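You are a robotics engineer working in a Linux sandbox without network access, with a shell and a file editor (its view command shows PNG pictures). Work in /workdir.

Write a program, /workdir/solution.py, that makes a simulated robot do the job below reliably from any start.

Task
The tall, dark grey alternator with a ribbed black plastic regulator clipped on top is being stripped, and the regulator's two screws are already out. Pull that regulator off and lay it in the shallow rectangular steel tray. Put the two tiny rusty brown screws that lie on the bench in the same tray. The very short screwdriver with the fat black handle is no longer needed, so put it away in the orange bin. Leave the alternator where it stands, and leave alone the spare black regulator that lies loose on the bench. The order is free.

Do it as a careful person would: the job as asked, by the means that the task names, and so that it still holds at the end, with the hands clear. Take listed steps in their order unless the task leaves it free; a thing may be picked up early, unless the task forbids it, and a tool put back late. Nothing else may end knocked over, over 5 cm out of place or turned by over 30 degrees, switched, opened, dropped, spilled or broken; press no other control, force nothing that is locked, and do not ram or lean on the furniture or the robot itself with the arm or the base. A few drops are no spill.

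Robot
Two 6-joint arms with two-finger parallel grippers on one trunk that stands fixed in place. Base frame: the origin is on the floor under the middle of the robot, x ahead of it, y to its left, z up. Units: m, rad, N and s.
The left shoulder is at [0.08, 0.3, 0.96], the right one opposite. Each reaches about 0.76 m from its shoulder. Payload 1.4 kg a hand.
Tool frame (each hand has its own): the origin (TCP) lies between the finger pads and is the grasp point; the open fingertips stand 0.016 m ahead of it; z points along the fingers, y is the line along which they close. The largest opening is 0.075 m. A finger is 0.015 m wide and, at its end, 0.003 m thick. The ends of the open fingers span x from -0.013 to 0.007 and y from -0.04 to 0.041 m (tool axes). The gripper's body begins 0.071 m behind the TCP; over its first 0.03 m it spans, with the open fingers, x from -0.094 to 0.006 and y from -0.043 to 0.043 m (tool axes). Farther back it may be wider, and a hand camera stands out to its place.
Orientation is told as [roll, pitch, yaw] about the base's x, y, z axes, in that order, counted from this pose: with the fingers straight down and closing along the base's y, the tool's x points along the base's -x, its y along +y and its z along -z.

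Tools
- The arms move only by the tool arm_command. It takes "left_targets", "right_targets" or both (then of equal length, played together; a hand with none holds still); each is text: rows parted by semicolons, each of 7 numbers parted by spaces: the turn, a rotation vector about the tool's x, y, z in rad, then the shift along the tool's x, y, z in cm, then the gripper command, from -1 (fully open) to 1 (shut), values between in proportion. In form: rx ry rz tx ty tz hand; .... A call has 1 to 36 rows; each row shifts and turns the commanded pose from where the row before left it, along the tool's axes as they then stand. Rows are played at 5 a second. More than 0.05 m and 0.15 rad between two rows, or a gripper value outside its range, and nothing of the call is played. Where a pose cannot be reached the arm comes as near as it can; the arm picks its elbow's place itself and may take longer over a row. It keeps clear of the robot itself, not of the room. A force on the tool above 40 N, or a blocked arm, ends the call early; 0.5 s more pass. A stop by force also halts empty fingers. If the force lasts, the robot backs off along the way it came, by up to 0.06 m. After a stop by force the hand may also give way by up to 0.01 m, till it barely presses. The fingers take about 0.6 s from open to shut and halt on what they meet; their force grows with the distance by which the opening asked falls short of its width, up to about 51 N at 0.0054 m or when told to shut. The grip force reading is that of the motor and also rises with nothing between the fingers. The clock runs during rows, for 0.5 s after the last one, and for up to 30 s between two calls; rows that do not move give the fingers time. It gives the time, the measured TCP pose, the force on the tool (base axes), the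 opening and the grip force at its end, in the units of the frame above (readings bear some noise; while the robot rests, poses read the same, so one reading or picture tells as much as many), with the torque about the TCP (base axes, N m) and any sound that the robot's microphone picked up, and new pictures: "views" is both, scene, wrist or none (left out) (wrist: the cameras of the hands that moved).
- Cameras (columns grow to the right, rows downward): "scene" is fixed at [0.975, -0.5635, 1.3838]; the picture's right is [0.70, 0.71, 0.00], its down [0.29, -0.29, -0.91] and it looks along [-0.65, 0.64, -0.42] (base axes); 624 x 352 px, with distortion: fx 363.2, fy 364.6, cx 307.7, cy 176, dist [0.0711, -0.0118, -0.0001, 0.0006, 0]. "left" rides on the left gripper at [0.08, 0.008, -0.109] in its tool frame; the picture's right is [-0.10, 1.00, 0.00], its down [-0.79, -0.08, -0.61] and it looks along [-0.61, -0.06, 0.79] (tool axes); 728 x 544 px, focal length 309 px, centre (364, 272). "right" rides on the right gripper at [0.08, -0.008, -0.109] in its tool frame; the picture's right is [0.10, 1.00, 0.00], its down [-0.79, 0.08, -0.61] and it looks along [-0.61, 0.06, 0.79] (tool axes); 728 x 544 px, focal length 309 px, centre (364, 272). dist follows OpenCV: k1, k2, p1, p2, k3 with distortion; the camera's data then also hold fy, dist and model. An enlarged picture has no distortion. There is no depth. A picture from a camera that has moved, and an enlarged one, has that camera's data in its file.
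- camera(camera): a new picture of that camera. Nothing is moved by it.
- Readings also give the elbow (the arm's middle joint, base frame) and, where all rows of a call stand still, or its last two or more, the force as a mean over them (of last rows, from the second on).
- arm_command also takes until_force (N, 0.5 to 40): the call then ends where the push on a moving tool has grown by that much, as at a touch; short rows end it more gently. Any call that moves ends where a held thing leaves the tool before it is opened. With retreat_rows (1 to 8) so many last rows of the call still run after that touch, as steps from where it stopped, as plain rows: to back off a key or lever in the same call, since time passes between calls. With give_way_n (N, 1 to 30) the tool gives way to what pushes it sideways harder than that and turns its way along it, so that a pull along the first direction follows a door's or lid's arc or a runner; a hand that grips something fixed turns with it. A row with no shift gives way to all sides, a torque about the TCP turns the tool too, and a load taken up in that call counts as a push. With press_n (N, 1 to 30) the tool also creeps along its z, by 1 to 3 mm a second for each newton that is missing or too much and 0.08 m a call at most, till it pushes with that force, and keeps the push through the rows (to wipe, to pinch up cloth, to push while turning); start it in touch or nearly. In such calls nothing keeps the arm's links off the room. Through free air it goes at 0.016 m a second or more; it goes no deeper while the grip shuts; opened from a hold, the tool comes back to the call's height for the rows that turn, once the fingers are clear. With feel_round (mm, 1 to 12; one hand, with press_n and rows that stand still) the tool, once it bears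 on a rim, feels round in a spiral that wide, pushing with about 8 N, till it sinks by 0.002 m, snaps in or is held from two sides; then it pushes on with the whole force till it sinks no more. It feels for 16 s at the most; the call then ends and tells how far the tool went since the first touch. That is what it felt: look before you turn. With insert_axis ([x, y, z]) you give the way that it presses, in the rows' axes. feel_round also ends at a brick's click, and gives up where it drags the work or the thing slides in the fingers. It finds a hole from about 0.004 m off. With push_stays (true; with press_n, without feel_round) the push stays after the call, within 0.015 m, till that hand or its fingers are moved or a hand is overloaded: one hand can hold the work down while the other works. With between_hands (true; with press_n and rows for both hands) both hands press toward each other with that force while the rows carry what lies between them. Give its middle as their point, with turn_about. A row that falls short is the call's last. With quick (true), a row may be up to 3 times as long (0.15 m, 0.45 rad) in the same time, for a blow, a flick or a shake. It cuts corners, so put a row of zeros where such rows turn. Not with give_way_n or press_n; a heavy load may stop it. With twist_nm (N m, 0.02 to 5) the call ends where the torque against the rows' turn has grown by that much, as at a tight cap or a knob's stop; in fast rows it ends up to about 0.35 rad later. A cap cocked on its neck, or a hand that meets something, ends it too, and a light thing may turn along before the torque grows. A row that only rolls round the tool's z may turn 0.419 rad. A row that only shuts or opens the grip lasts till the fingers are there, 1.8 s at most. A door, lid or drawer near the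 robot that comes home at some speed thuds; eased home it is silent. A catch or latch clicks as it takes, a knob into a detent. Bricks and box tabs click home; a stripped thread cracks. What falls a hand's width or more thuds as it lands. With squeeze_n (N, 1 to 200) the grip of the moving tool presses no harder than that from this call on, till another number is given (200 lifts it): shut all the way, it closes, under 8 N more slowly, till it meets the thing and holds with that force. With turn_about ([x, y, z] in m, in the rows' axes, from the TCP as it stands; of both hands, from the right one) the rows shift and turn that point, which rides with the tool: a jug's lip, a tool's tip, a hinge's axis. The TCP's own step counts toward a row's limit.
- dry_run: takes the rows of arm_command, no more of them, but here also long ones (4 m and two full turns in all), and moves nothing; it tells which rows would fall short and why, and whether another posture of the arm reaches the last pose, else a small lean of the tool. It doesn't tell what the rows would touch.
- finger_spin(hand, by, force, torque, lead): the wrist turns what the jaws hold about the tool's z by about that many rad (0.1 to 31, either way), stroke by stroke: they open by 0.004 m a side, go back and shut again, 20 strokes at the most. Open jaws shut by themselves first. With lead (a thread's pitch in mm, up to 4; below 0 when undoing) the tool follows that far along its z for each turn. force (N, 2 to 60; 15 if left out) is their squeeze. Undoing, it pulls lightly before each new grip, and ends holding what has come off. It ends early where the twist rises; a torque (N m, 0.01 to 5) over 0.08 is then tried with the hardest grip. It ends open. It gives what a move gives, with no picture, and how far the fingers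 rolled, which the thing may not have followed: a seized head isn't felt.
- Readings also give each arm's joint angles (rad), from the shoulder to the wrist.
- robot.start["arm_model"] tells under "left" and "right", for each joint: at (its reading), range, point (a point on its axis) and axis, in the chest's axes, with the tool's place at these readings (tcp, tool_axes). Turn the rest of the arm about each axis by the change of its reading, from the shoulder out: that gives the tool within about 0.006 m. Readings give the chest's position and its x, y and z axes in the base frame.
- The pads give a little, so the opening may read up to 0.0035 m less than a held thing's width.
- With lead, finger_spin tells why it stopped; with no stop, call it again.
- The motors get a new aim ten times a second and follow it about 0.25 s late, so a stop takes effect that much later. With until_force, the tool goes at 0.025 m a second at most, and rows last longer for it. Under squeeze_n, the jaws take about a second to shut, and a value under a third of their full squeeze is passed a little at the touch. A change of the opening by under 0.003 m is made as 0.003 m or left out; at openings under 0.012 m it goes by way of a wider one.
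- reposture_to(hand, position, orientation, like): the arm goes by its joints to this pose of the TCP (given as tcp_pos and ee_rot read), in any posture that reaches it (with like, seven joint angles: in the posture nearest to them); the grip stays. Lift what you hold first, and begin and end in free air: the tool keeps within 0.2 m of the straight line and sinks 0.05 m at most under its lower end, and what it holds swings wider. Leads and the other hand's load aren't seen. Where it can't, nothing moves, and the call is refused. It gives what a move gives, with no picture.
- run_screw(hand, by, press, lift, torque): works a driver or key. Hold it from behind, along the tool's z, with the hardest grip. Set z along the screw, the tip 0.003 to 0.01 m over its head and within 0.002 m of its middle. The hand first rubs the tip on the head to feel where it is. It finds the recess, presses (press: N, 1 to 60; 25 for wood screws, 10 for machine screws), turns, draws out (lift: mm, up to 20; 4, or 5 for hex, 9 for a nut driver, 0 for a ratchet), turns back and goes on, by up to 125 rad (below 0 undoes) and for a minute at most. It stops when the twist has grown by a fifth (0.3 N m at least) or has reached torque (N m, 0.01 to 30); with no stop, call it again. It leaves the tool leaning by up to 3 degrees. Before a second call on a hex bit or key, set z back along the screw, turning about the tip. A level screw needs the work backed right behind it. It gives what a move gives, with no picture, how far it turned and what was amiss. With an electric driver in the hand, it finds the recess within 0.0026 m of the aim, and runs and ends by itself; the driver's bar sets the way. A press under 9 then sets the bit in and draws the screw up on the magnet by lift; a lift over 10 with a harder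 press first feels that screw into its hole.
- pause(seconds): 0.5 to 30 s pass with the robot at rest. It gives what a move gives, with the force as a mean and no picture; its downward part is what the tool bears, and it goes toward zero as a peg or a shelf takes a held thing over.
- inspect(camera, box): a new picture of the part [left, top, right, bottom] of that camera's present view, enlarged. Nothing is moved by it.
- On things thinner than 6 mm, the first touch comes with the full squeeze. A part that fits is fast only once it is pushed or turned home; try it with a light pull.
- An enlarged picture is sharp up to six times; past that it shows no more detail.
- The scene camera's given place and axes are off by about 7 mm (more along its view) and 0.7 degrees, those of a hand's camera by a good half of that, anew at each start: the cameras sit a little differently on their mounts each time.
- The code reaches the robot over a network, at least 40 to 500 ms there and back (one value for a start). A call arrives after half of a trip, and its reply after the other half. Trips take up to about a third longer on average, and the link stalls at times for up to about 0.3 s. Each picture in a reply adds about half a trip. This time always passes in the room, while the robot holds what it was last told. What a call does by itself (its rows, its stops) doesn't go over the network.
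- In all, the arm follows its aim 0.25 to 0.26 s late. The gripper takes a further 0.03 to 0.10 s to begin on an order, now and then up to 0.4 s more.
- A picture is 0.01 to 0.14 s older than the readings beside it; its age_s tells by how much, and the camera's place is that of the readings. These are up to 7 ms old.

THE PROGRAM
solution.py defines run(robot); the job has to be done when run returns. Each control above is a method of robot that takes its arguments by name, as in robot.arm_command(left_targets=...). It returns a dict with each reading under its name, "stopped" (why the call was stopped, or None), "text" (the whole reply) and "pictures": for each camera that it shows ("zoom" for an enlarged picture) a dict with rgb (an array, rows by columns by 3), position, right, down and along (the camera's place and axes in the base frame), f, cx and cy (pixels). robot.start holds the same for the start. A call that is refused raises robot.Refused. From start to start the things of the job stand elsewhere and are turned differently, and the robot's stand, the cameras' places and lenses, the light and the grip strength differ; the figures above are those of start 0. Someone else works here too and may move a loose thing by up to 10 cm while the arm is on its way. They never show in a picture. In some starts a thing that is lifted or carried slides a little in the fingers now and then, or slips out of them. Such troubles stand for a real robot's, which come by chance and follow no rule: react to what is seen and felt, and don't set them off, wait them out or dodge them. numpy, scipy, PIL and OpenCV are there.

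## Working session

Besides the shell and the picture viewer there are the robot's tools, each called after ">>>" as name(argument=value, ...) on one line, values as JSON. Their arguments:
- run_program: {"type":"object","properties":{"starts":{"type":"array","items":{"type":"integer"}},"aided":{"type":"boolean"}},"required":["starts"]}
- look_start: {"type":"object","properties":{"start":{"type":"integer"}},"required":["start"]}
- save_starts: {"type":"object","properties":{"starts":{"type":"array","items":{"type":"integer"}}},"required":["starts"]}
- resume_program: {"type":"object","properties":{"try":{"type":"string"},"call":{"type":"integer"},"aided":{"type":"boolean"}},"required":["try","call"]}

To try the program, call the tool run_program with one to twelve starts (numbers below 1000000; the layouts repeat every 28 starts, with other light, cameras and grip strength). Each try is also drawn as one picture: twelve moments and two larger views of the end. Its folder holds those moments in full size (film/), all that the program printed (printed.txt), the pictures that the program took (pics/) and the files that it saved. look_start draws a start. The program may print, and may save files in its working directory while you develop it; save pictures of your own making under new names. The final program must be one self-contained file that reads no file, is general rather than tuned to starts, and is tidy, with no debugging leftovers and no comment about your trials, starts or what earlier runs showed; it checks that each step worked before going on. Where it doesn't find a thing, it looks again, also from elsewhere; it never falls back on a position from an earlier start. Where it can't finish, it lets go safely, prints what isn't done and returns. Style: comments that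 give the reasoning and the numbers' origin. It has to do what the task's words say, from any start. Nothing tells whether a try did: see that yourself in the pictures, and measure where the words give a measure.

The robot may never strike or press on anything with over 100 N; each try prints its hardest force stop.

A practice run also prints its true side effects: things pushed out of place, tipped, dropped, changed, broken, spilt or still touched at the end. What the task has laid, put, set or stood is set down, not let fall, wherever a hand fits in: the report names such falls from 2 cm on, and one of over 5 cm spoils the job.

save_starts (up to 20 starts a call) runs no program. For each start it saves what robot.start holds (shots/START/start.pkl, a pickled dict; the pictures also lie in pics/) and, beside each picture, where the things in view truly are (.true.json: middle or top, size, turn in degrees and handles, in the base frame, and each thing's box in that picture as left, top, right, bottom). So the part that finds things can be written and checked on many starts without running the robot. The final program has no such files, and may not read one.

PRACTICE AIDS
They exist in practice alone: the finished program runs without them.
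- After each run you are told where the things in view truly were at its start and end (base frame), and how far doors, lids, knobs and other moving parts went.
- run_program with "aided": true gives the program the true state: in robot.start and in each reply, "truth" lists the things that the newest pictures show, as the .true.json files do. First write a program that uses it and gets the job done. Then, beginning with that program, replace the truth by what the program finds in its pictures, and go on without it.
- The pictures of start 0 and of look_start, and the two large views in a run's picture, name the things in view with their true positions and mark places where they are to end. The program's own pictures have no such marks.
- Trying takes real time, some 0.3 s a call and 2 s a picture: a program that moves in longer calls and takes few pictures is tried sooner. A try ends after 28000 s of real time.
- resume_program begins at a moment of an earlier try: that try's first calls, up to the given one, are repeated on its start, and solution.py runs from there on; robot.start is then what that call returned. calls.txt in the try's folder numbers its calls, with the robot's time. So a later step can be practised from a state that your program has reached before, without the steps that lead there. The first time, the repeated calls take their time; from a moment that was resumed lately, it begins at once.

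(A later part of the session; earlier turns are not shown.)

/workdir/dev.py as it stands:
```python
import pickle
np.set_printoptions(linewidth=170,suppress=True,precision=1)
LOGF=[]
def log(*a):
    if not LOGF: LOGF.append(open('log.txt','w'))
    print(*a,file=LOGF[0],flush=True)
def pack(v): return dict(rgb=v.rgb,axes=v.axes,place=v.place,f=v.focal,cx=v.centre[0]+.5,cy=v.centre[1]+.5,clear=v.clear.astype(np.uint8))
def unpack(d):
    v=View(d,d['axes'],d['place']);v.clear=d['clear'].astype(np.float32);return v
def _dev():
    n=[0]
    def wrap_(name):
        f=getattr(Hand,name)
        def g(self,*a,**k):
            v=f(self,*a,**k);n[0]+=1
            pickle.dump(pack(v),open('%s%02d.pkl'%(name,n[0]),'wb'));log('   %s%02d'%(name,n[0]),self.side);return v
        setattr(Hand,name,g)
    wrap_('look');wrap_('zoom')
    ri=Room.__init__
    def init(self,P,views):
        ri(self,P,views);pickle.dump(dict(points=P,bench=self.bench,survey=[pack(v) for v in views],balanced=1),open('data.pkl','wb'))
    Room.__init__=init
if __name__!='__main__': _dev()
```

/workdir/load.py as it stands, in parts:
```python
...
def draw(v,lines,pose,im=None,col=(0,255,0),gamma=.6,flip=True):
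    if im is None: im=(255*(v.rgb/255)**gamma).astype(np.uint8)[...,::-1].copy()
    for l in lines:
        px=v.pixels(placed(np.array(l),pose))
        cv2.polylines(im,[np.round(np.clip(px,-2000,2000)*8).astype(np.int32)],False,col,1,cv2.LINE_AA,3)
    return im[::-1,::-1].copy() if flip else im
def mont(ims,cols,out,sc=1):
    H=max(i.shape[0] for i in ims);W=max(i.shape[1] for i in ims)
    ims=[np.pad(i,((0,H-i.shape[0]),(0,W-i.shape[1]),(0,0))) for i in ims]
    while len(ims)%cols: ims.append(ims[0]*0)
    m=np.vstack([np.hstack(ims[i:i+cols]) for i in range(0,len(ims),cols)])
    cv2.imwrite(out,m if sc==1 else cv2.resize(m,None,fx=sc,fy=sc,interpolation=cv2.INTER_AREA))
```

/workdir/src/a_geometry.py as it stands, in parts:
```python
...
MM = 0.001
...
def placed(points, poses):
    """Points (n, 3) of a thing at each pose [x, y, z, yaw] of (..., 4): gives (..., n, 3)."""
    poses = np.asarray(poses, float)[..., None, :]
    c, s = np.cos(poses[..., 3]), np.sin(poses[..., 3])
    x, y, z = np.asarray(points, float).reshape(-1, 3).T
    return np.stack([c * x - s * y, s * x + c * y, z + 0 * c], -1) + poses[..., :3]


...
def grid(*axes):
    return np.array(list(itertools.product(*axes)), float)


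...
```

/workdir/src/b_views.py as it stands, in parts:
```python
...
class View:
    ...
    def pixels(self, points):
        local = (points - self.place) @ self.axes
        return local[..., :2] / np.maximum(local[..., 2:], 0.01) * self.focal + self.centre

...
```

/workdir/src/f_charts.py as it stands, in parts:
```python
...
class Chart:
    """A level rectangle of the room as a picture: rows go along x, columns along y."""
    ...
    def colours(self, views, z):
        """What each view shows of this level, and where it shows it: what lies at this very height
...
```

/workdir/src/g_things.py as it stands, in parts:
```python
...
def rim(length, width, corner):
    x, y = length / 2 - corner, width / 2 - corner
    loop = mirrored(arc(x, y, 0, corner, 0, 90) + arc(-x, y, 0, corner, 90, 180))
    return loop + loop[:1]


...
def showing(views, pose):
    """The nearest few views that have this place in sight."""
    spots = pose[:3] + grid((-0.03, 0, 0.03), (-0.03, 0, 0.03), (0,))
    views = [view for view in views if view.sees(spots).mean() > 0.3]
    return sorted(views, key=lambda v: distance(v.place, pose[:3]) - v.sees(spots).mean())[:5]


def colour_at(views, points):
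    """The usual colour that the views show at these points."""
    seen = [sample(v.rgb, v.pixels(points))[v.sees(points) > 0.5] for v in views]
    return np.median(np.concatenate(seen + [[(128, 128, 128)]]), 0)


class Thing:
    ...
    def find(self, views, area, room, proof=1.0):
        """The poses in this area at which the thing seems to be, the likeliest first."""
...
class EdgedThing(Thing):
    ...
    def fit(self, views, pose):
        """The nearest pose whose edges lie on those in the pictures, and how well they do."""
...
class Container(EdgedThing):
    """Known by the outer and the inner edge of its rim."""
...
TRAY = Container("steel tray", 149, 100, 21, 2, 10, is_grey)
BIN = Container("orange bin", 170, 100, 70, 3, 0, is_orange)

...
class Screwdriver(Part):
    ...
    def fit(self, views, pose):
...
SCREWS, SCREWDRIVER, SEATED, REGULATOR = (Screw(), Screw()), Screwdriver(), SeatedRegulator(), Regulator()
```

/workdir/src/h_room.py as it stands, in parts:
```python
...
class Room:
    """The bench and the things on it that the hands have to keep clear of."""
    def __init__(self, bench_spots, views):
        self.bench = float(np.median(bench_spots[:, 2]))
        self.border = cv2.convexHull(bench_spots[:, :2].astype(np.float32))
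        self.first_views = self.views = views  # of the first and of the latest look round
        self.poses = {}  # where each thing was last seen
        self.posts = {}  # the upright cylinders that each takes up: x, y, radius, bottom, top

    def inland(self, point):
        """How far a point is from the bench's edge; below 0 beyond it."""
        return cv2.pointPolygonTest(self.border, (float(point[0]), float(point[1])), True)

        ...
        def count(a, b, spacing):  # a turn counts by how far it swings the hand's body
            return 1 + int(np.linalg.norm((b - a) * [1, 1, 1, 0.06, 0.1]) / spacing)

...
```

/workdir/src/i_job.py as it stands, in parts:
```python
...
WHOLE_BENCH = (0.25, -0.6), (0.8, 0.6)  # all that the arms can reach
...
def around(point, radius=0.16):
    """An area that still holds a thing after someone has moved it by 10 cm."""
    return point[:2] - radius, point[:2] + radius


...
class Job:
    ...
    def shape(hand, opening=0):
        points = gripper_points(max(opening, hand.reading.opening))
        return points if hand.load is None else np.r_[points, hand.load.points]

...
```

```bash
cd /workdir && grep -v -e creep -e '^   look' -e '^   zoom' runs/014_start2/log.txt | awk '/== regulator/{c++} c>=1&&c<=2' | grep -v -e stance | head -48 | cut -c1-170; echo; grep -v -e creep -e '^   look' -e '^   zoom' -e stance -e '^   step' runs/014_start3/log.txt | cut -c1-120 | grep -v -e 'find steel' -e 'find orange'| head -60
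```

```text
== regulator
   step right [ 450.   -43.9 1102.3   68.1   45. ] [ 1.7 -5.9  2. ] 36.0 [4.4 0.2 4.7]
   step right [ 423.3  -15.4 1108.8   38.1   40. ] [ 1.2 -3.1  5.8] 36.0 [2.5 1.7 3.1]
   step right [ 402.    17.3 1102.3    8.1   45. ] [ 0.6 -3.4  3.7] 36.0 [1.3 0.  0.6]
  find regulator on the alternator 3 0.38 [ 479.5   28.5 1023.9] 12.2 | 0.38 [ 479.5   28.5 1023.9] 12.3 | 0.13 [ 495.    42.  1026.9] 30.5
   step right [ 487.3   30.2 1061.9   12.2   46. ] [-3.3 -2.2  4.9] 58.0 [-8.2 -8.4 -5.7]
  find steel tray 1 0.12 [621.  -13.  904.7] -13.7 | 0.10 [633.5 -16.  904.7] -14.5
  find orange bin 1 
  find regulator on the alternator 1 0.44 [ 483.5   29.  1022.4] 12.5 | 0.44 [ 483.5   29.  1022.4] 12.5 | 0.15 [ 516.8   62.  1026.2] 17.5
   sideways 0.7
  grip 40.8 [1.3 2.6 0. ]
   lift [-2.7 -2.2  1.2] 40.8 [-6.2 -5.8 -6. ]
  route 451 3
   step right [ 501.4  -62.8 1069.8    4.8   45.7] [-2.8  1.1 -8.4] 40.8 [8.3 6.3 4.1]
   step right [ 505.5  -85.3 1051.5    3.    45.7] [-4.1  0.4 -7.1] 40.8 [2. 3. 1.]
   step right [ 513.7 -130.3  934.8   -0.8   45.6] [-3.2  3.8  0.4] 40.8 [0.7 1.2 1.1]
  find steel tray 1 0.34 [ 495.8 -127.5  904.7] 0.5 | 0.32 [ 495.5 -130.   904.7] 0.5 | 0.19 [ 647.3 -137.7  904.7] 11.5
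   step right [ 458.6 -123.1 1004.4   -9.1   25. ] [-0.8 -3.6 -0.4] 40.8 [-5.8 -4.1 -3.8]
   step right [ 469.3 -143.9 1008.    20.9   20. ] [-1.8  1.6  0.6] 40.8 [-1.4  0.  -1.1]
   step right [ 475.2 -166.6 1004.4   50.9   25. ] [-1.5  0.5 -6.4] 40.8 [5.7 1.3 1.7]
  find steel tray 3 0.28 [ 505.5 -129.5  904.7] 0.2 | 0.28 [ 505.5 -129.5  904.7] 0.2 | 0.18 [ 481.3 -155.7  904.7] -89.5
  find orange bin 3 0.30 [ 480.5 -250.2  953.7] 0.5 | 0.30 [ 480.5 -250.2  953.7] 0.5 | 0.17 [ 453.  -288.2  953.7] -89.5
  find steel tray 3 0.28 [ 505.5 -129.5  904.7] 0.2 | 0.28 [ 505.5 -129.5  904.7] 0.2 | 0.18 [ 481.3 -155.7  904.7] -89.5
   step right [ 513.7 -130.3  934.8   -0.8   45.6] [-1.6 -2.5  3. ] 40.8 [-1.4 -0.8 -0.2]
   step right [ 514.7 -129.1  934.8    0.2   45.6] [-2.2 -2.5  2.7] 40.8 [-1.5 -1.3  1.7]
   step right [ 514.7 -129.1  934.8    0.2   45.6] [-0.8 -0.9 -7.6] 50.8 [ 0.1 -0.7 -3.6]
== regulator
   step right [ 494.2 -165.5  995.4   50.1   25. ] [0.1 1.1 2.7] 50.8 [-8.3 -1.  -4.9]
   step right [ 488.6 -142.8  999.    20.1   20. ] [ 1.6 -1.5  4.1] 50.8 [-9.3 -3.5 -4.2]
   step right [ 478.2 -121.9  995.4   -9.9   25. ] [ 1.  -1.  -3.5] 50.8 [8.7 4.4 4.4]
  find steel tray 3 0.30 [ 505.  -129.5  904.7] 0.0 | 0.30 [ 505.  -129.5  904.7] 0.0 | 0.26 [ 478.5 -131.   904.7] -0.2
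  find orange bin 3 0.34 [ 480.5 -250.5  953.7] 1.3 | 0.31 [ 480.5 -252.2  953.7] 0.0 | 0.17 [ 453.8 -286.2  953.7] -89.0
    blob [ 526.  -189.8] 14 x 12
    blob [ 557.4 -129.1] 38 x 23
    blob [654.   3.] 18 x 15
  find regulator 3 -0.14 [ 557.4 -129.1  895.7] 30.5 | -1.17 [654.    3.  895.7] 46.2 | -1.46 [ 526.  -189.8  895.7] -90.0
  find regulator on the alternator 3 0.13 [ 496.   -18.3 1024.7] -136.0 | 0.08 [ 478.    17.8 1024.3] 16.0 | 0.10 [ 491.2   -3.1 1021.5] -126.0
   step right [ 348.2 -303.6 1078.1    2.2   23. ] [ 3.3 -0.6 -4.3] 50.8 [3.1 2.  0.2]
    blob [ 484.7 -257.2] 30 x 21
    blob [ 495.3 -132.8] 32 x 16
    blob [ 561.1 -130.2] 43 x 27
    blob [ 682. -322.] 14 x 12
  find regulator 14 0.05 [ 561.1 -130.2  895.7] 5.7 | -0.42 [ 484.7 -257.2  895.7] -18.7 | -0.53 [ 495.3 -132.8  895.7] 84.8
   step right [ 481.3 -158.7  999.    51.    20. ] [ 1.4 -4.5  4. ] 50.8 [-9.6 -2.5 -5.6]
   step right [ 469.9 -143.   999.    21.    20. ] [ 1.5 -1.5 -3.1] 50.8 [-0.5 -0.2 -1.7]
   step right [ 467.8 -123.6  999.    -9.    20. ] [ 0.8 -2.2  4.6] 50.8 [-1.9 -1.6 -1.6]
  find steel tray 3 0.31 [ 505.3 -129.5  904.7] 0.0 | 0.31 [ 505.3 -129.5  904.7] 0.0 | 0.18 [ 563.8 -129.2  904.7] 1.2
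  find orange bin 3 0.30 [ 480.8 -250.2  953.7] 1.0 | 0.30 [ 480.8 -250.2  953.7] 1.0 | 0.24 [ 443.5 -251.   953.7] 1.2

calibrated 961 0.26
bench 0.8751
  find regulator on the alternator 14 0.24 [ 586.    81.  1014.8] 9.8
  find screwdriver 14 0.75 [625.3 284.8 891.1] 0.0 | -0.05 [675.  227.3 891.1] 19.1
  find screw 14 0.84 [519.   -1.  883.1] 0.0 | 0.79 [504.  -33.  883.1] 0.0 | 0.30 [ 584.  -340.   883.1] 0.0
  find screw 14 0.79 [504.  -33.  883.1] 0.0 | 0.30 [ 584.  -340.   883.1] 0.0 | 0.26 [ 540.  -331.   883.1] 0.0
== screw
  find screw 3 0.88 [519.   -1.  883.1] 0.0 | 0.36 [669.  -31.  883.1] 0.0 | 0.25 [638.  -29.  883.1] 0.0
  find screw 1 0.90 [518.   -2.  883.1] 0.0 | 0.46 [591.   39.  883.1] 0.0 | 0.26 [566.  -17.  883.1] 0.0
   sideways 0.5
  grip 8.5 [4.  1.3 2. ]
   lift [  0.8  -1.7 -13. ] 8.5 [-0.5 -0.9 -2.3]
  route 28 3
== screw
  find screw 3 0.90 [564.9 -85.5 883.1] 0.0 | 0.42 [680.9 -28.5 883.1] 0.0 | 0.21 [547.9 -16.5 883.1] 0.0
== screw
  find screw 3 0.89 [504.  -33.  883.1] 0.0 | 0.33 [639.  -28.  883.1] 0.0 | 0.22 [664.  -30.  883.1] 0.0
  find screw 1 0.93 [503.  -33.  883.1] 0.0 | 0.33 [555.  -22.  883.1] 0.0 | 0.09 [572.  -18.  883.1] 0.0
   sideways -0.1
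  grip 8.8 [-0.3 -0.7  1.4]
   lift [  0.7  -5.1 -10.2] 8.8 [-6.1 -4.4 -3.9]
  route 21 2
== screw
  find screw 3 0.86 [559.6 -54.7 883.1] 0.0 | 0.19 [680.6 -25.7 883.1] 0.0 | 0.18 [ 573.6 -130.7  883.1] 0.0
== screwdriver
  find screwdriver 3 0.64 [627.5 284.8 891.1] 0.0 | 0.64 [627.5 284.5 891.1] -1.1 | 0.20 [614.8 138.3 891.1] 10.7
  route 18 2
  find screwdriver 1 0.74 [623.  286.  891.1] -1.1 | 0.74 [623.  286.3 891.1] 0.0 | 0.30 [671.3 240.3 891.1] -9.8
   sideways -1.1
  grip 25.5 [-2.   0.2 -1.4]
   lift [ 0.9  1.1 -9.1] 25.5 [9.5 0.5 0.8]
  route 108 3
== screwdriver
  route 50 2
  find screwdriver 3 0.40 [519.1   2.6 891.1] -9.0 | 0.28 [518.4 -10.9 891.1] -8.1 | 0.27 [585.6  51.6 891.1] -47.9
  find screwdriver 14 0.58 [519.1   3.4 891.1] -9.0 | 0.19 [ 542.  -392.2  891.1] 75.1 | -0.04 [673.3 224.3 891.1] 18.0
  find screwdriver 3 0.39 [519.1   2.6 891.1] -9.0 | 0.39 [519.1   2.6 891.1] -9.2 | 0.13 [515.6 -86.9 891.1] -77.4
  find screwdriver 3 0.34 [515.4  -1.9 891.1] -7.9 | 0.19 [ 564.3 -374.5  891.1] -14.0 | 0.18 [ 639.  -322.7  891.1] -99
  find screwdriver 3 0.34 [519.1   2.6 891.1] -9.0 | 0.26 [520.5  -5.7 891.1] 17.7 | 0.23 [ 581.  -130.2  891.1] -2.1
  find screwdriver 3 0.29 [519.1  -1.9 891.1] -13.3 | 0.19 [ 640.3 -320.2  891.1] -95.8 | 0.12 [ 536.  -260.5  891.1] -1
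  find screwdriver 3 0.10 [520.6   2.6 891.1] -10.1 | 0.04 [597.7  39.5 891.1] -9.4 | 0.02 [605.2 -32.5 891.1] 4.3
  find screwdriver 3 0.46 [519.1   3.4 891.1] -13.3 | 0.29 [660.4 217.8 891.1] -61.2 | 0.11 [598.6 125.5 891.1] 59.5
  route 64 2
  find screwdriver 1 0.52 [513.1   4.1 891.1] -9.4 | 0.51 [513.1   4.1 891.1] -10.1 | 0.03 [513.1 -56.4 891.1] 12.9
   sideways 0.3
  grip 25.5 [-1.6 -1.2  1.6]
   lift [ -1.5  -3.8 -17.7] 25.5 [-2.6 -4.2 -3.4]
  route 180 3
== screwdriver
  find screwdriver 3 0.61 [ 570.7 -203.   891.1] 0.9 | 0.21 [ 570.7 -202.8  891.1] 1.6 | 0.27 [ 572.2 -135.3  891.1] -0.
== regulator
  find regulator on the alternator 3 0.24 [ 585.5   81.3 1014.4] 11.3 | 0.24 [ 585.5   81.3 1014.4] 11.3 | 0.09 [ 649.5 
  find regulator on the alternator 1 0.20 [ 590.5   82.3 1014.1] 8.3 | 0.16 [ 574.5   78.8 1015. ] 7.5 | 0.16 [ 585.3   
   sideways 0.3
  grip 40.8 [2.8 2.8 1.6]
   lift [-1.2 -2.1 -5.1] 40.8 [-5.6 -5.6 -4.1]
  route 1106 4
== regulator
    blob [468.2 -13.6] 30 x 11
    blob [ 597.1 -133.7] 80 x 18
```

```bash
cd /workdir && cat sv.py load.py | head -60; grep -n "look4[0-6]\|look3[2-9]\|zoom3" runs/014_start2/log.txt | head -20
```

```text
# sv.py run cols scale names... : montage of saved views
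exec(open('load.py').read())
ims=[]
for n in sys.argv[4:]:
    st,n=n.split(':') if ':' in n else ('*',n);run=glob.glob('runs/%s_start%s'%(sys.argv[1],st))[0]
    f=glob.glob(f'{run}/*{n}.pkl')[0];v=unpack(pickle.load(open(f,'rb')))
    im=draw(v,[],None,gamma=.75);im=cv2.resize(im,(728,544));cv2.putText(im,f[9:-4],(5,25),0,.9,(0,255,255),2);ims.append(im)
mont(ims,int(sys.argv[2]),'v/a.png',float(sys.argv[3]))
import glob,pickle,time,sys,json
for f in sorted(glob.glob('/workdir/src/*.py'))+['/workdir/dev.py']: exec(compile(open(f).read(),f,'exec'))
log=print
class Fake: pass
def fake(s=0):
    rb=Fake();rb.start=pickle.load(open(f'/workdir/shots/{s}/start.pkl','rb'));return rb
def ortho(v,pose,xs,ys,z,res,gamma=0.6):
    X,Y=np.meshgrid(np.arange(xs[1],xs[0],-res),np.arange(ys[1],ys[0],-res),indexing='ij')
    P=placed(np.stack([X,Y,0*X+z],-1).reshape(-1,3)*MM,pose).reshape(X.shape+(3,))
    im=(255*(sample(v.rgb,v.pixels(P))/255)**gamma).astype(np.uint8)[...,::-1].copy()
    st=10 if res<0.5 else 50
    for x in range(-900,900,st):
        r=int((xs[1]-x)/res);c=int((ys[1]-x)/res)
        for y in range(-900,900,st): cv2.circle(im,(int((ys[1]-y)/res),r),1,(0,255,255),-1)
        cv2.putText(im,str(x),(0,r),0,.35,(0,255,255));cv2.putText(im,str(x),(c,10),0,.35,(0,255,255))
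    return im
def draw(v,lines,pose,im=None,col=(0,255,0),gamma=.6,flip=True):
    if im is None: im=(255*(v.rgb/255)**gamma).astype(np.uint8)[...,::-1].copy()
    for l in lines:
        px=v.pixels(placed(np.array(l),pose))
        cv2.polylines(im,[np.round(np.clip(px,-2000,2000)*8).astype(np.int32)],False,col,1,cv2.LINE_AA,3)
    return im[::-1,::-1].copy() if flip else im
def mont(ims,cols,out,sc=1):
    H=max(i.shape[0] for i in ims);W=max(i.shape[1] for i in ims)
    ims=[np.pad(i,((0,H-i.shape[0]),(0,W-i.shape[1]),(0,0))) for i in ims]
    while len(ims)%cols: ims.append(ims[0]*0)
    m=np.vstack([np.hstack(ims[i:i+cols]) for i in range(0,len(ims),cols)])
    cv2.imwrite(out,m if sc==1 else cv2.resize(m,None,fx=sc,fy=sc,interpolation=cv2.INTER_AREA))
224:   look32 right
227:   look33 right
230:   look34 right
235:   look35 right
238:   zoom36 right
252:   look37 right
256:   look38 right
259:   look39 right
262:   look40 right
275:   look41 right
278:   look42 right
281:   look43 right
297:   look44 right
300:   look45 right
303:   look46 right
```

```bash
cd /workdir && python3 sv.py 014 3 0.62 2:37 2:41 2:42 2:43 4:01 4:02 4:03 4:05 2:25
```

```text
(no output)
```

View /workdir/v/a.png

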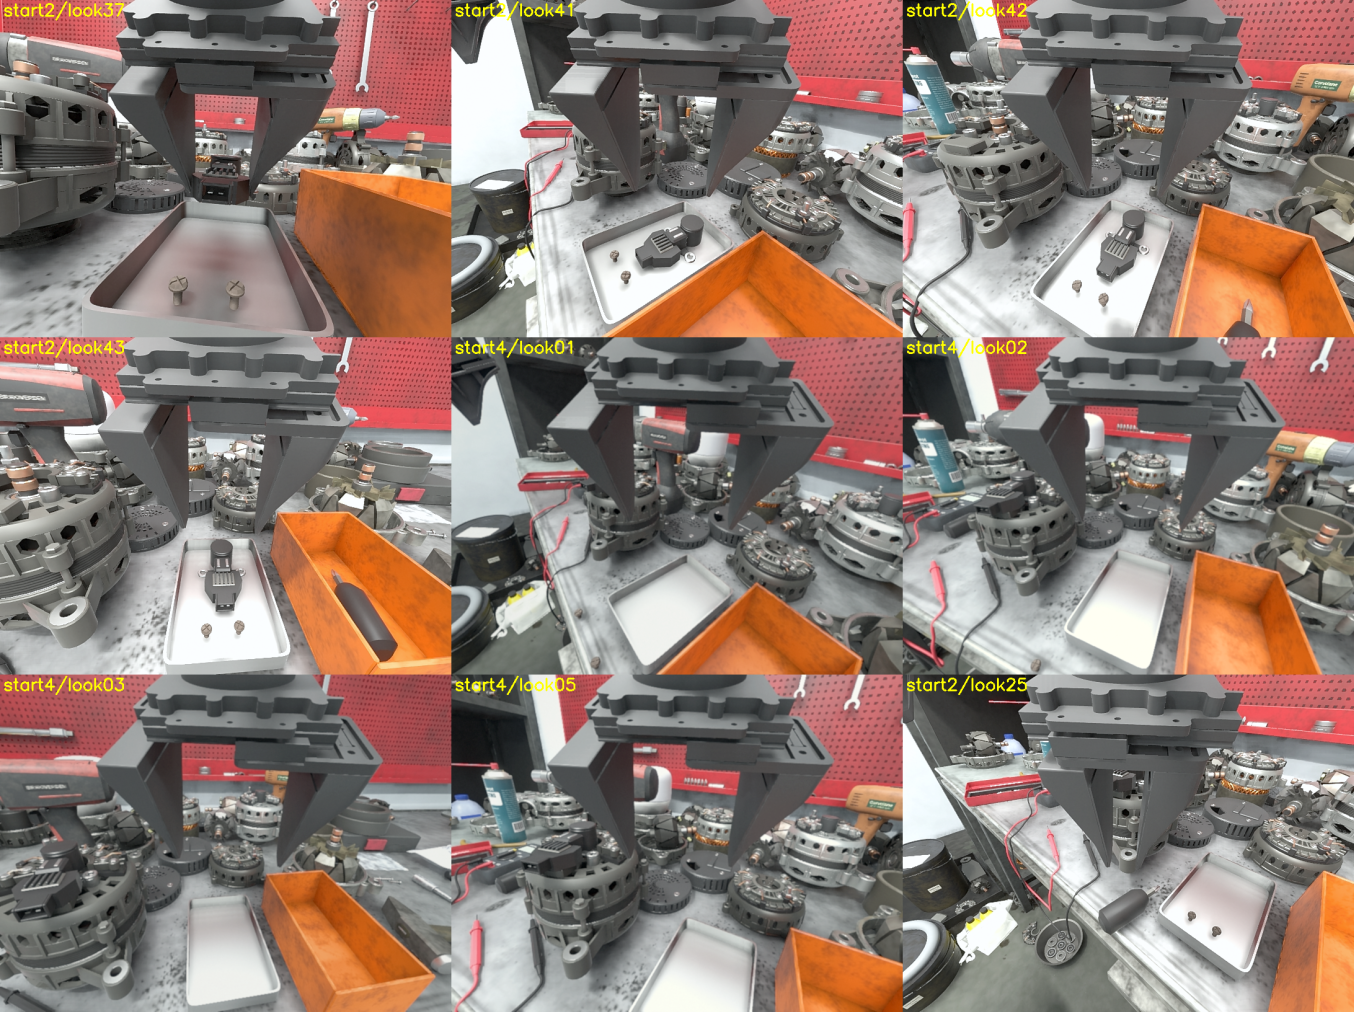

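```bash
cd /workdir && grep -e '==' -e 'find steel tray 3' -e 'find orange bin 3' -e 'find steel tray 14' -e 'find orange bin 14' -e TROUBLE -e STOPPED -e 'grip' runs/014_start3/log.txt | cut -d'|' -f1 | awk '{k=$2$3; if($0!~/find/ || substr($0,20,60)!=p[k]) print; p[k]=substr($0,20,60)}' | head -50
cat > t9.py <<'E'
exec(open('load.py').read())
def getroom(run):
    d=pickle.load(open(glob.glob(f'runs/{run}')[0]+'/data.pkl','rb'));vs=[unpack(x) for x in d['survey']]
    r=Room.__new__(Room);P=d['points'];r.bench=d['bench'];r.border=cv2.convexHull(P[:,:2].astype(np.float32));r.first_views=r.views=vs;r.poses={};r.posts={}
    return r
def looks(run,*ns): return [unpack(pickle.load(open(glob.glob(f'runs/{run}/*{n:02d}.pkl')[0],'rb'))) for n in ns]
E
cat > t10.py <<'E'
exec(open('t9.py').read())
for run,pose in (('014_start4',[.488,-.3,.95,0]),('014_start2',[.4855,-.253,.9537,0]),('014_start3',[.587,-.203,.945,0])):
    r=getroom(run);pose=np.array(pose)
    print(run,colour_at(showing(r.views,pose), placed(grid((-60, 0, 60), (-30, 0, 30), (0,)) * MM, pose)))
E
python3 t10.py
```

```text
  find steel tray 14 0.31 [607.  -77.  896.1] 0.5 
  find orange bin 14 0.25 [ 584.5 -201.5  945.1] -0.5 
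== screw
  find steel tray 3 0.31 [606.  -76.7 896.1] 0.0 
  grip 8.5 [4.  1.3 2. ]
== screw
  find steel tray 3 0.28 [607.5 -78.5 896.1] -0.3 
  find orange bin 3 0.17 [ 587.3 -199.   945.1] 0.3 
== screw
  find steel tray 3 0.31 [605.8 -77.5 896.1] 0.7 
  grip 8.8 [-0.3 -0.7  1.4]
== screw
  find steel tray 3 0.32 [607.5 -78.  896.1] 0.2 
  find orange bin 3 0.15 [ 577.5 -197.2  945.1] 0.5 
== screwdriver
  grip 25.5 [-2.   0.2 -1.4]
== screwdriver
  find steel tray 3 0.30 [606.  -77.7 896.1] -0.5 
  find steel tray 3 0.31 [606.  -76.2 896.1] 0.2 
  find orange bin 3 0.24 [ 579.  -207.   945.1] -2.2 
  find steel tray 3 0.26 [607.5 -78.5 896.1] -0.5 
  find orange bin 3 0.14 [ 577.  -197.7  945.1] 1.5 
  find steel tray 3 0.24 [607.5 -80.2 896.1] -1.0 
  find orange bin 3 0.24 [ 587.5 -201.7  945.1] 0.0 
  find steel tray 3 0.16 [606.8 -79.7 896.1] -1.2 
  grip 25.5 [-1.6 -1.2  1.6]
== screwdriver
  find steel tray 3 0.27 [607.5 -79.7 896.1] -0.8 
  find orange bin 3 0.27 [ 587.5 -204.2  945.1] -0.5 
== regulator
  grip 40.8 [2.8 2.8 1.6]
  find steel tray 3 0.24 [607.5 -78.5 896.1] -0.5 
  find orange bin 3 0.15 [ 575.5 -202.5  945.1] -0.5 
== regulator
  find steel tray 3 0.26 [607.8 -77.5 896.1] -0.5 
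  find orange bin 3 0.13 [ 574.5 -197.   945.1] 4.0 
  find steel tray 3 0.25 [607.3 -80.  896.1] -0.5 
  find orange bin 3 0.18 [ 611.3 -240.5  945.1] -90.3 
  grip 5.3 [0.9 0.6 1.6]
TROUBLE the fingers shut to 5.3 mm at the regulator
== regulator
  find steel tray 3 0.15 [626.5   5.5 896.1] -12.0 
  find orange bin 3 0.21 [ 581.5 -187.5  945.1] -11.7 
  find steel tray 3 0.11 [669.5  -2.  896.1] -21.2
  find steel tray 3 0.24 [613.8 -91.7 896.1] -11.7 
  find orange bin 3 0.29 [ 576.8 -181.5  945.1] -11.5 
  find steel tray 3 0.24 [614.3 -92.7 896.1] -11.7 
  find orange bin 3 0.32 [ 577.3 -186.   945.1] -11.7 
  find steel tray 3 
TROUBLE the regulator on the alternator was not found
014_start4 [214.  87.  20.]
014_start2 [232.   93.   19.5]
014_start3 [225.   97.5  29. ]
```

```bash
cd /workdir
cat > t10.py <<'E'
exec(open('t9.py').read())
r=getroom('014_start4');print(r.inland([.488,-.3]))
ims=[]
for run in ('009_start2','009_start4','009_start6'):
    d=pickle.load(open(f'runs/{run}/data.pkl','rb'));P=d['points'];b=d['bench'];print(run,len(P),list(d))
    vs=[unpack(x) for x in d['survey']]
    ch=Chart((.3,-.5),(.9,.5),.0012);c,s=ch.colours(vs,b);im=((c*s[...,None]).sum(0)/np.maximum(s.sum(0),1)[...,None]).astype(np.uint8)[...,::-1].copy()
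    for p in P:
        h=p[2]-b
        col=(0,255,0) if abs(h)<.002 else (255,255,0) if h<-.002 else (0,255,255) if h<.04 else (0,128,255) if h<.12 else (255,0,255)
        cv2.circle(im,(int((p[1]+.5)/.0012),int((p[0]-.3)/.0012)),2,col,-1)
    ims.append(im[::-1,::-1].copy())
mont(ims[:2],1,'v/a.png')
E
python3 t10.py
```

```text
-0.0408959849404999
009_start2 812 ['bench', 'survey', 'points']
009_start4 863 ['bench', 'survey', 'points']
009_start6 730 ['bench', 'survey', 'points']
```

View /workdir/v/a.png

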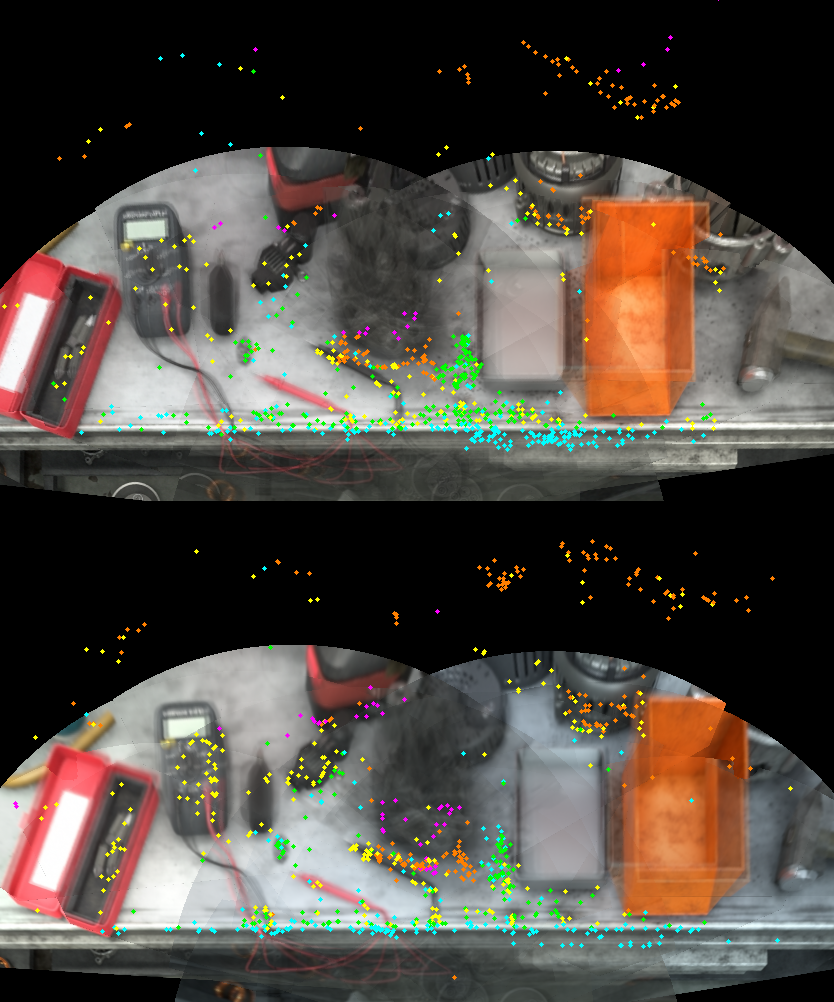

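```bash
cd /workdir && grep -n -A14 -m2 "== regulator" runs/014_start3/log.txt | grep -e look | head; cat > t10.py <<'E'
exec(open('t9.py').read())
for run in sorted(glob.glob('runs/0*_start*/data.pkl')):
    d=pickle.load(open(run,'rb'));P=d['points'];P=P[np.abs(P[:,2]-d['bench'])<.0015];P=P[np.linalg.norm(P[:,:2],axis=1)<.85]
    s=int(run.split('start')[1].split('/')[0])%28
    dx={2:-50,4:-50,10:-50,3:50,6:50}.get(s,0)
    print(run[5:-9],len(P),np.percentile(P[:,0],[0,2,5,10])*1e3-dx)
class Loose(EdgedThing):
    name,height,height_step,period='loose',0.018,1.5*MM,2*np.pi
    outline=SEATED.outline
    def has_colour(self,views,pose):
        own = colour_at(views, placed(grid((-20, -10, 44), (-5, 5), (0,)) * MM, pose))
        return own.max()<130 and np.ptp(own)<30
L=Loose()
for run,ns,p in (('014_start2',(41,42,43),(.52,-.13)),('014_start2',(44,45,46),(.52,-.13)),('014_start2',(70,71,72),(.52,-.13)),('014_start2',(29,30,31),(.52,-.13)),('014_start2',(19,20,21),(.56,.2))):
    r=getroom(run);r.inland=lambda p:1;t=time.time()
    L.find(looks(run,*ns),around(np.array(p)),r);print(time.time()-t)
L.find(r.views,WHOLE_BENCH,r)
E
python3 t10.py
```

```text
302-   look50 right
305-   look51 right
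308-   look52 right
313-   look53 right
352-   look59 right
355-   look60 right
358-   look61 rightTraceback (most recent call last):
  File "/workdir/t10.py", line 3, in <module>
    d=pickle.load(open(run,'rb'));P=d['points'];P=P[np.abs(P[:,2]-d['bench'])<.0015];P=P[np.linalg.norm(P[:,:2],axis=1)<.85]
                                    ~^^^^^^^^^^
KeyError: 'points'
```

```bash
cd /workdir && sed -i "s/P=d\['points'\];P=P\[np.abs/P=d.get('points',np.zeros((9,3))+d.get('bench',0));P=P[np.abs/; s/^for run in sorted(glob.glob('runs\/0\*_start\*\/data.pkl')):/for run in sorted(glob.glob('runs\/01[34]_start*\/data.pkl')+glob.glob('runs\/009*\/data.pkl')):/" t10.py && sed -i "s/('014_start2',(19,20,21),(.56,.2)))/('014_start2',(19,20,21),(.56,.2)),('014_start3',(59,60,61),(.62,-.08)))/" t10.py && python3 t10.py
```

```text
009_start10 114 [435.9 441.2 442.6 444. ]
009_start2 178 [430.1 437.3 439.5 444.2]
009_start4 120 [439.2 440.2 440.9 444.3]
009_start6 63 [438.7 439.3 440.5 441. ]
013_start0 152 [437.  441.3 443.7 446.6]
013_start1 119 [442.2 442.9 446.5 448. ]
013_start2 175 [435.8 437.6 440.3 443.6]
013_start3 117 [438.1 440.4 441.6 443.7]
013_start4 76 [431.3 438.8 439.6 440.4]
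013_start5 119 [432.  440.6 442.7 445.5]
014_start2 163 [435.7 436.4 437.7 442.5]
014_start3 122 [406.2 438.8 440.8 442.1]
014_start4 103 [405.  440.7 441.7 444.5]
  find loose 3 0.47 [ 506.5 -129.7  900. ] -0.3 | 0.13 [ 430.  -255.5  902.8] 5.0 | 0.10 [ 545.3 -130.5  901.7] -174.3
1.938040018081665
  find loose 3 0.48 [ 507.  -129.5  899.1] -0.3 | 0.13 [ 550.3 -128.2  900. ] -176.3 | 0.10 [ 636.5 -144.   899.1] -133.5
1.7161064147949219
  find loose 3 0.43 [ 505.5 -129.5  901.3] -0.3 | 0.12 [ 549.8 -128.5  900. ] -176.8 | 0.11 [ 523.5 -117.2  905.4] 14.8
1.8111393451690674
  find loose 3 0.20 [ 656.5 -215.   901.3] 98.3 | 0.11 [491.8   3.5 888.6] -4.2 | 0.09 [512.5  11.3 889.9] 10.8
1.9988830089569092
  find loose 3 0.38 [571.5 171.8 894.7] -47.5 | 0.13 [589.8 168.  896.2] -25.0 | 0.09 [528.3 261.  903.2] 162.3
2.015307664871216
  find loose 3 0.44 [610.  -77.7 890.3] 0.3 | 0.15 [629.3 -69.7 892.8] 5.0 | 0.12 [640.7 -14.2 889.8] -22.2
1.8035972118377686
  find loose 14 0.22 [676.3 225.  885.6] -45.0 | 0.09 [ 467.  -401.5  881.1] -92.5 | 0.08 [461.8 244.  888.8] -96.2
```

```bash
cd /workdir && cat > t10.py <<'E'
exec(open('t9.py').read())
ims=[]
for run,ns,pose in (('014_start2',(43,30,28),[.4855,-.254,.9537,0]),('014_start4',(2,3,5),[.4875,-.2995,.95,0])):
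    pose=np.array(pose)
    for v in looks(run,*ns):
        R=np.array(rim(170,100,0))*MM;I=np.array(rim(164,94,0))*MM
        im=draw(v,[R,I,R-[0,0,.07],I-[0,0,.067]],pose,gamma=1,flip=False)
        px=v.pixels(placed(np.r_[R,R-[0,0,.07]],pose));lo=np.clip(px.min(0)-15,0,None).astype(int);hi=(px.max(0)+15).astype(int)
        c=im[lo[1]:hi[1],lo[0]:hi[0]][::-1,::-1];s=min(520/c.shape[1],420/c.shape[0]);ims.append(cv2.resize(c,None,fx=s,fy=s))
mont(ims,3,'v/a.png')
E
python3 t10.py
```

```text
(no output)
```

View /workdir/v/a.png

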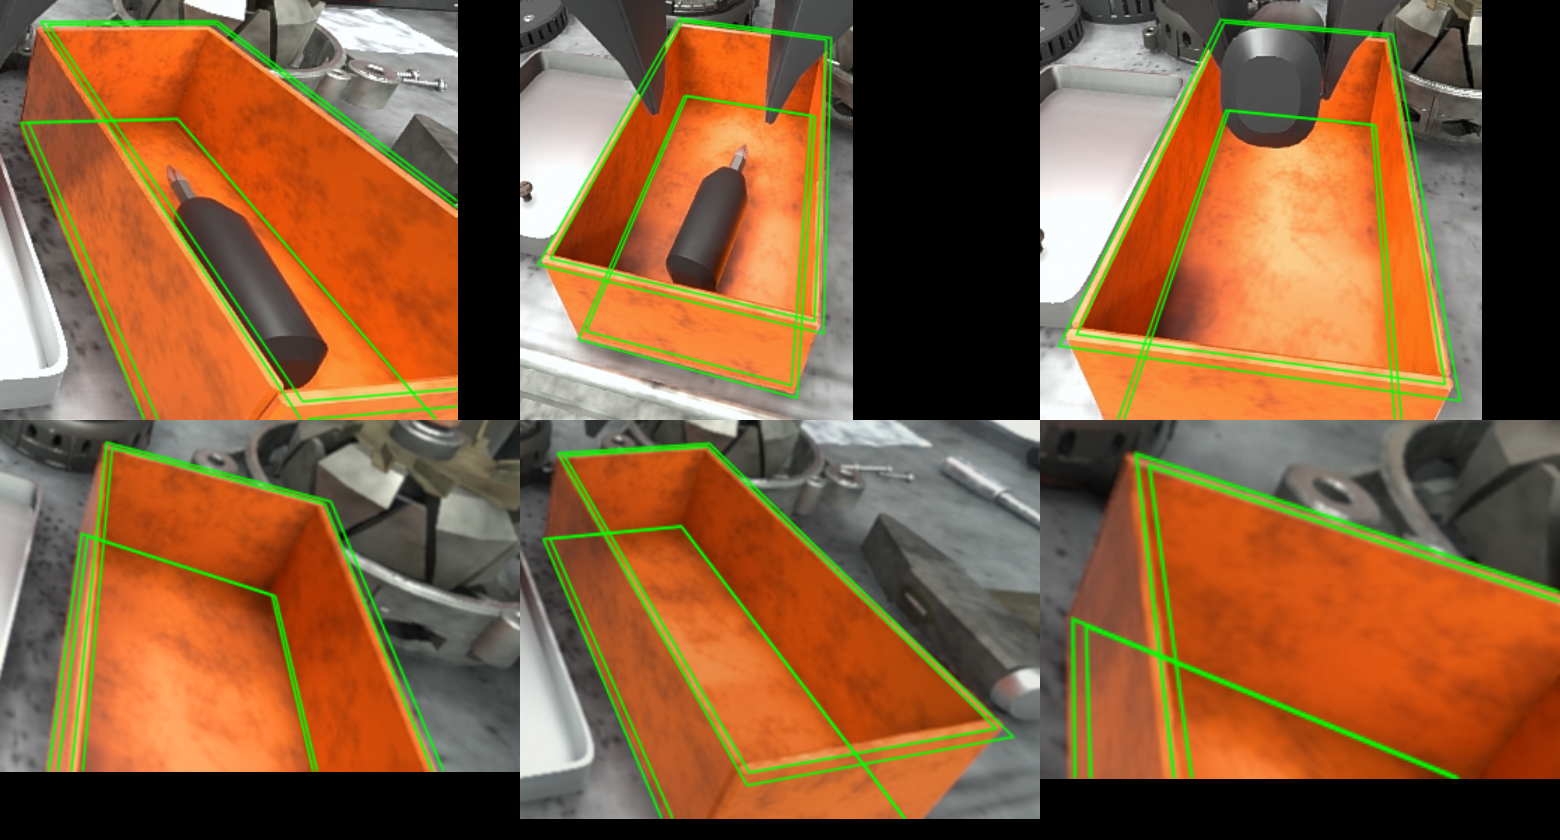

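```bash
cd /workdir && cat > t10.py <<'E'
exec(open('t9.py').read())
sets=[('014_start2',(43,30,28,29,31,8,11),[.4855,-.254,.9537,0]),('014_start4',(2,3,1),[.4875,-.2995,.95,0]),('014_start2',(61,62,63,58),[.4855,-.254,.9537,0])]
S=[(looks(r,*n),np.array(p)) for r,n,p in sets]+[(showing(getroom(r).views,np.array(p)),np.array(p)) for r,p in (('013_start0',[.537,-.25,.95,0]),('014_start3',[.585,-.2015,.945,0]))]
S[3][1][2]=getroom('013_start0').bench+.07
res=[]
for L,W,H,wall in itertools.product((165,167,169),(95,97,99),(67,68.5,70),(2,3)):
    C=Container('b',L,W,H,wall,0,is_orange)
    out=[C.fit(v,p+[0,0,(H-70)*MM,0]) for v,p in S]
    res.append((np.mean([r for _,r in out]),L,W,H,wall,[round(p[0]*1e3,1) for p,_ in out]))
for r in sorted(res)[::-1][:8]: print('%.3f'%r[0],r[1:5],np.array(r[5]))
E
python3 t10.py
```

```text
0.363 (167, 99, 67, 2) [487.2 490.2 487.  542.2 590. ]
0.363 (165, 99, 67, 2) [486.2 489.2 485.8 541.2 589.2]
0.355 (165, 99, 68.5, 2) [485.5 488.5 486.5 539.8 587.5]
0.354 (165, 99, 68.5, 3) [485.  488.5 485.  539.  587.2]
0.353 (167, 99, 67, 3) [486.5 489.8 485.7 540.8 589.8]
0.351 (169, 99, 67, 2) [488.  491.  486.5 543.3 590.5]
0.349 (167, 99, 68.5, 3) [486.  488.8 484.5 541.3 588. ]
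0.349 (167, 99, 68.5, 2) [486.2 489.7 485.5 541.3 588. ]
```

```bash
cd /workdir && python3 - <<'E'
import re
def sub(f,a,b,n=1):
    s=open(f).read();assert s.count(a)>=1,(f,a);open(f,'w').write(s.replace(a,b) if n==0 else s.replace(a,b,n))
g='src/g_things.py';h='src/h_room.py'
sub(g,'Container("orange bin", 170, 100, 70, 3, 0, is_orange)','Container("orange bin", 166, 99, 68, 2.5, 0, is_orange)')
sub(h,'''        self.border = cv2.convexHull(bench_spots[:, :2].astype(np.float32))
''','''        self.front = float(np.percentile(bench_spots[:, 0], 2))  # its edge, but for stray spots
''')
sub(h,'''        return cv2.pointPolygonTest(self.border, (float(point[0]), float(point[1])), True)''','''        return point[0] - self.front''')
sub('t9.py','r.border=cv2.convexHull(P[:,:2].astype(np.float32))','r.front=np.percentile(P[:,0],2)')
E
cat dry.py
```

```text
# offline check of planning with a kinematic stand-in for the robot
exec(open('load.py').read())
def setup(f,s):
    D=pickle.load(open(f,'rb'));rb=fake(s);job=Job(rb);P=D['points'];S=[unpack(v) for v in D['survey']]
    P=P[on_bench(P,MM)]
    if 'balanced' not in D:
        for V in(S[:7],S[7:]):
            c=colour_at(V,P)
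            for v in V: v.rgb=np.clip(v.rgb*(c.mean()/c),0,255).astype(np.uint8)
    job.room=Room(P,S)
    for t in (TRAY,BIN,SEATED,SCREWDRIVER,*SCREWS): job.room.note(t,t.find(S,WHOLE_BENCH,job.room,.7)[0])
    for h,m in zip(job.hands,(-1,1)):
        h.home=np.r_[.35,-.3*m,1.07,0,22*DEG];h.move(h.home)
    return job
def move(self,stance,speed=0,**o):
    ax=tool_axes(stance);a=self.chain.inverse(stance[:3]-ax@TIP,ax,self.reading.angles)
    if a is None: raise Trouble('no reach')
    self.reading.angles=a;self._st=np.array(stance);return {'stopped':None}
def stub():
    Hand.move=move;Hand.stance=property(lambda s:s._st);Hand.creep=lambda s,st:(move(s,st),np.zeros(3))[1]
    def so(s,o,**k): s.reading.opening=o if o else W[0]
    Hand.set_opening=so;Hand.look=lambda s:1;Hand.zoom=lambda *a:None
    Job.confirm=lambda s,h,t:True
W=[0]
def nofind(): Thing.find=lambda s,v,a,room,proof=1:[room.poses[s]] if s in room.poses else []
if __name__=='__main__':
  stub();s=int(sys.argv[1]);job=setup(sorted(glob.glob(f'runs/*_start{s}/data.pkl'))[-1],s);nofind()
  for w,p in zip((.009,.009,.026,.04),(*SCREWS,SCREWDRIVER,REGULATOR)):
    W[0]=w;t0=time.time();print(job.put_away(p));print('time %.1f'%(time.time()-t0))
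  job.park()
```

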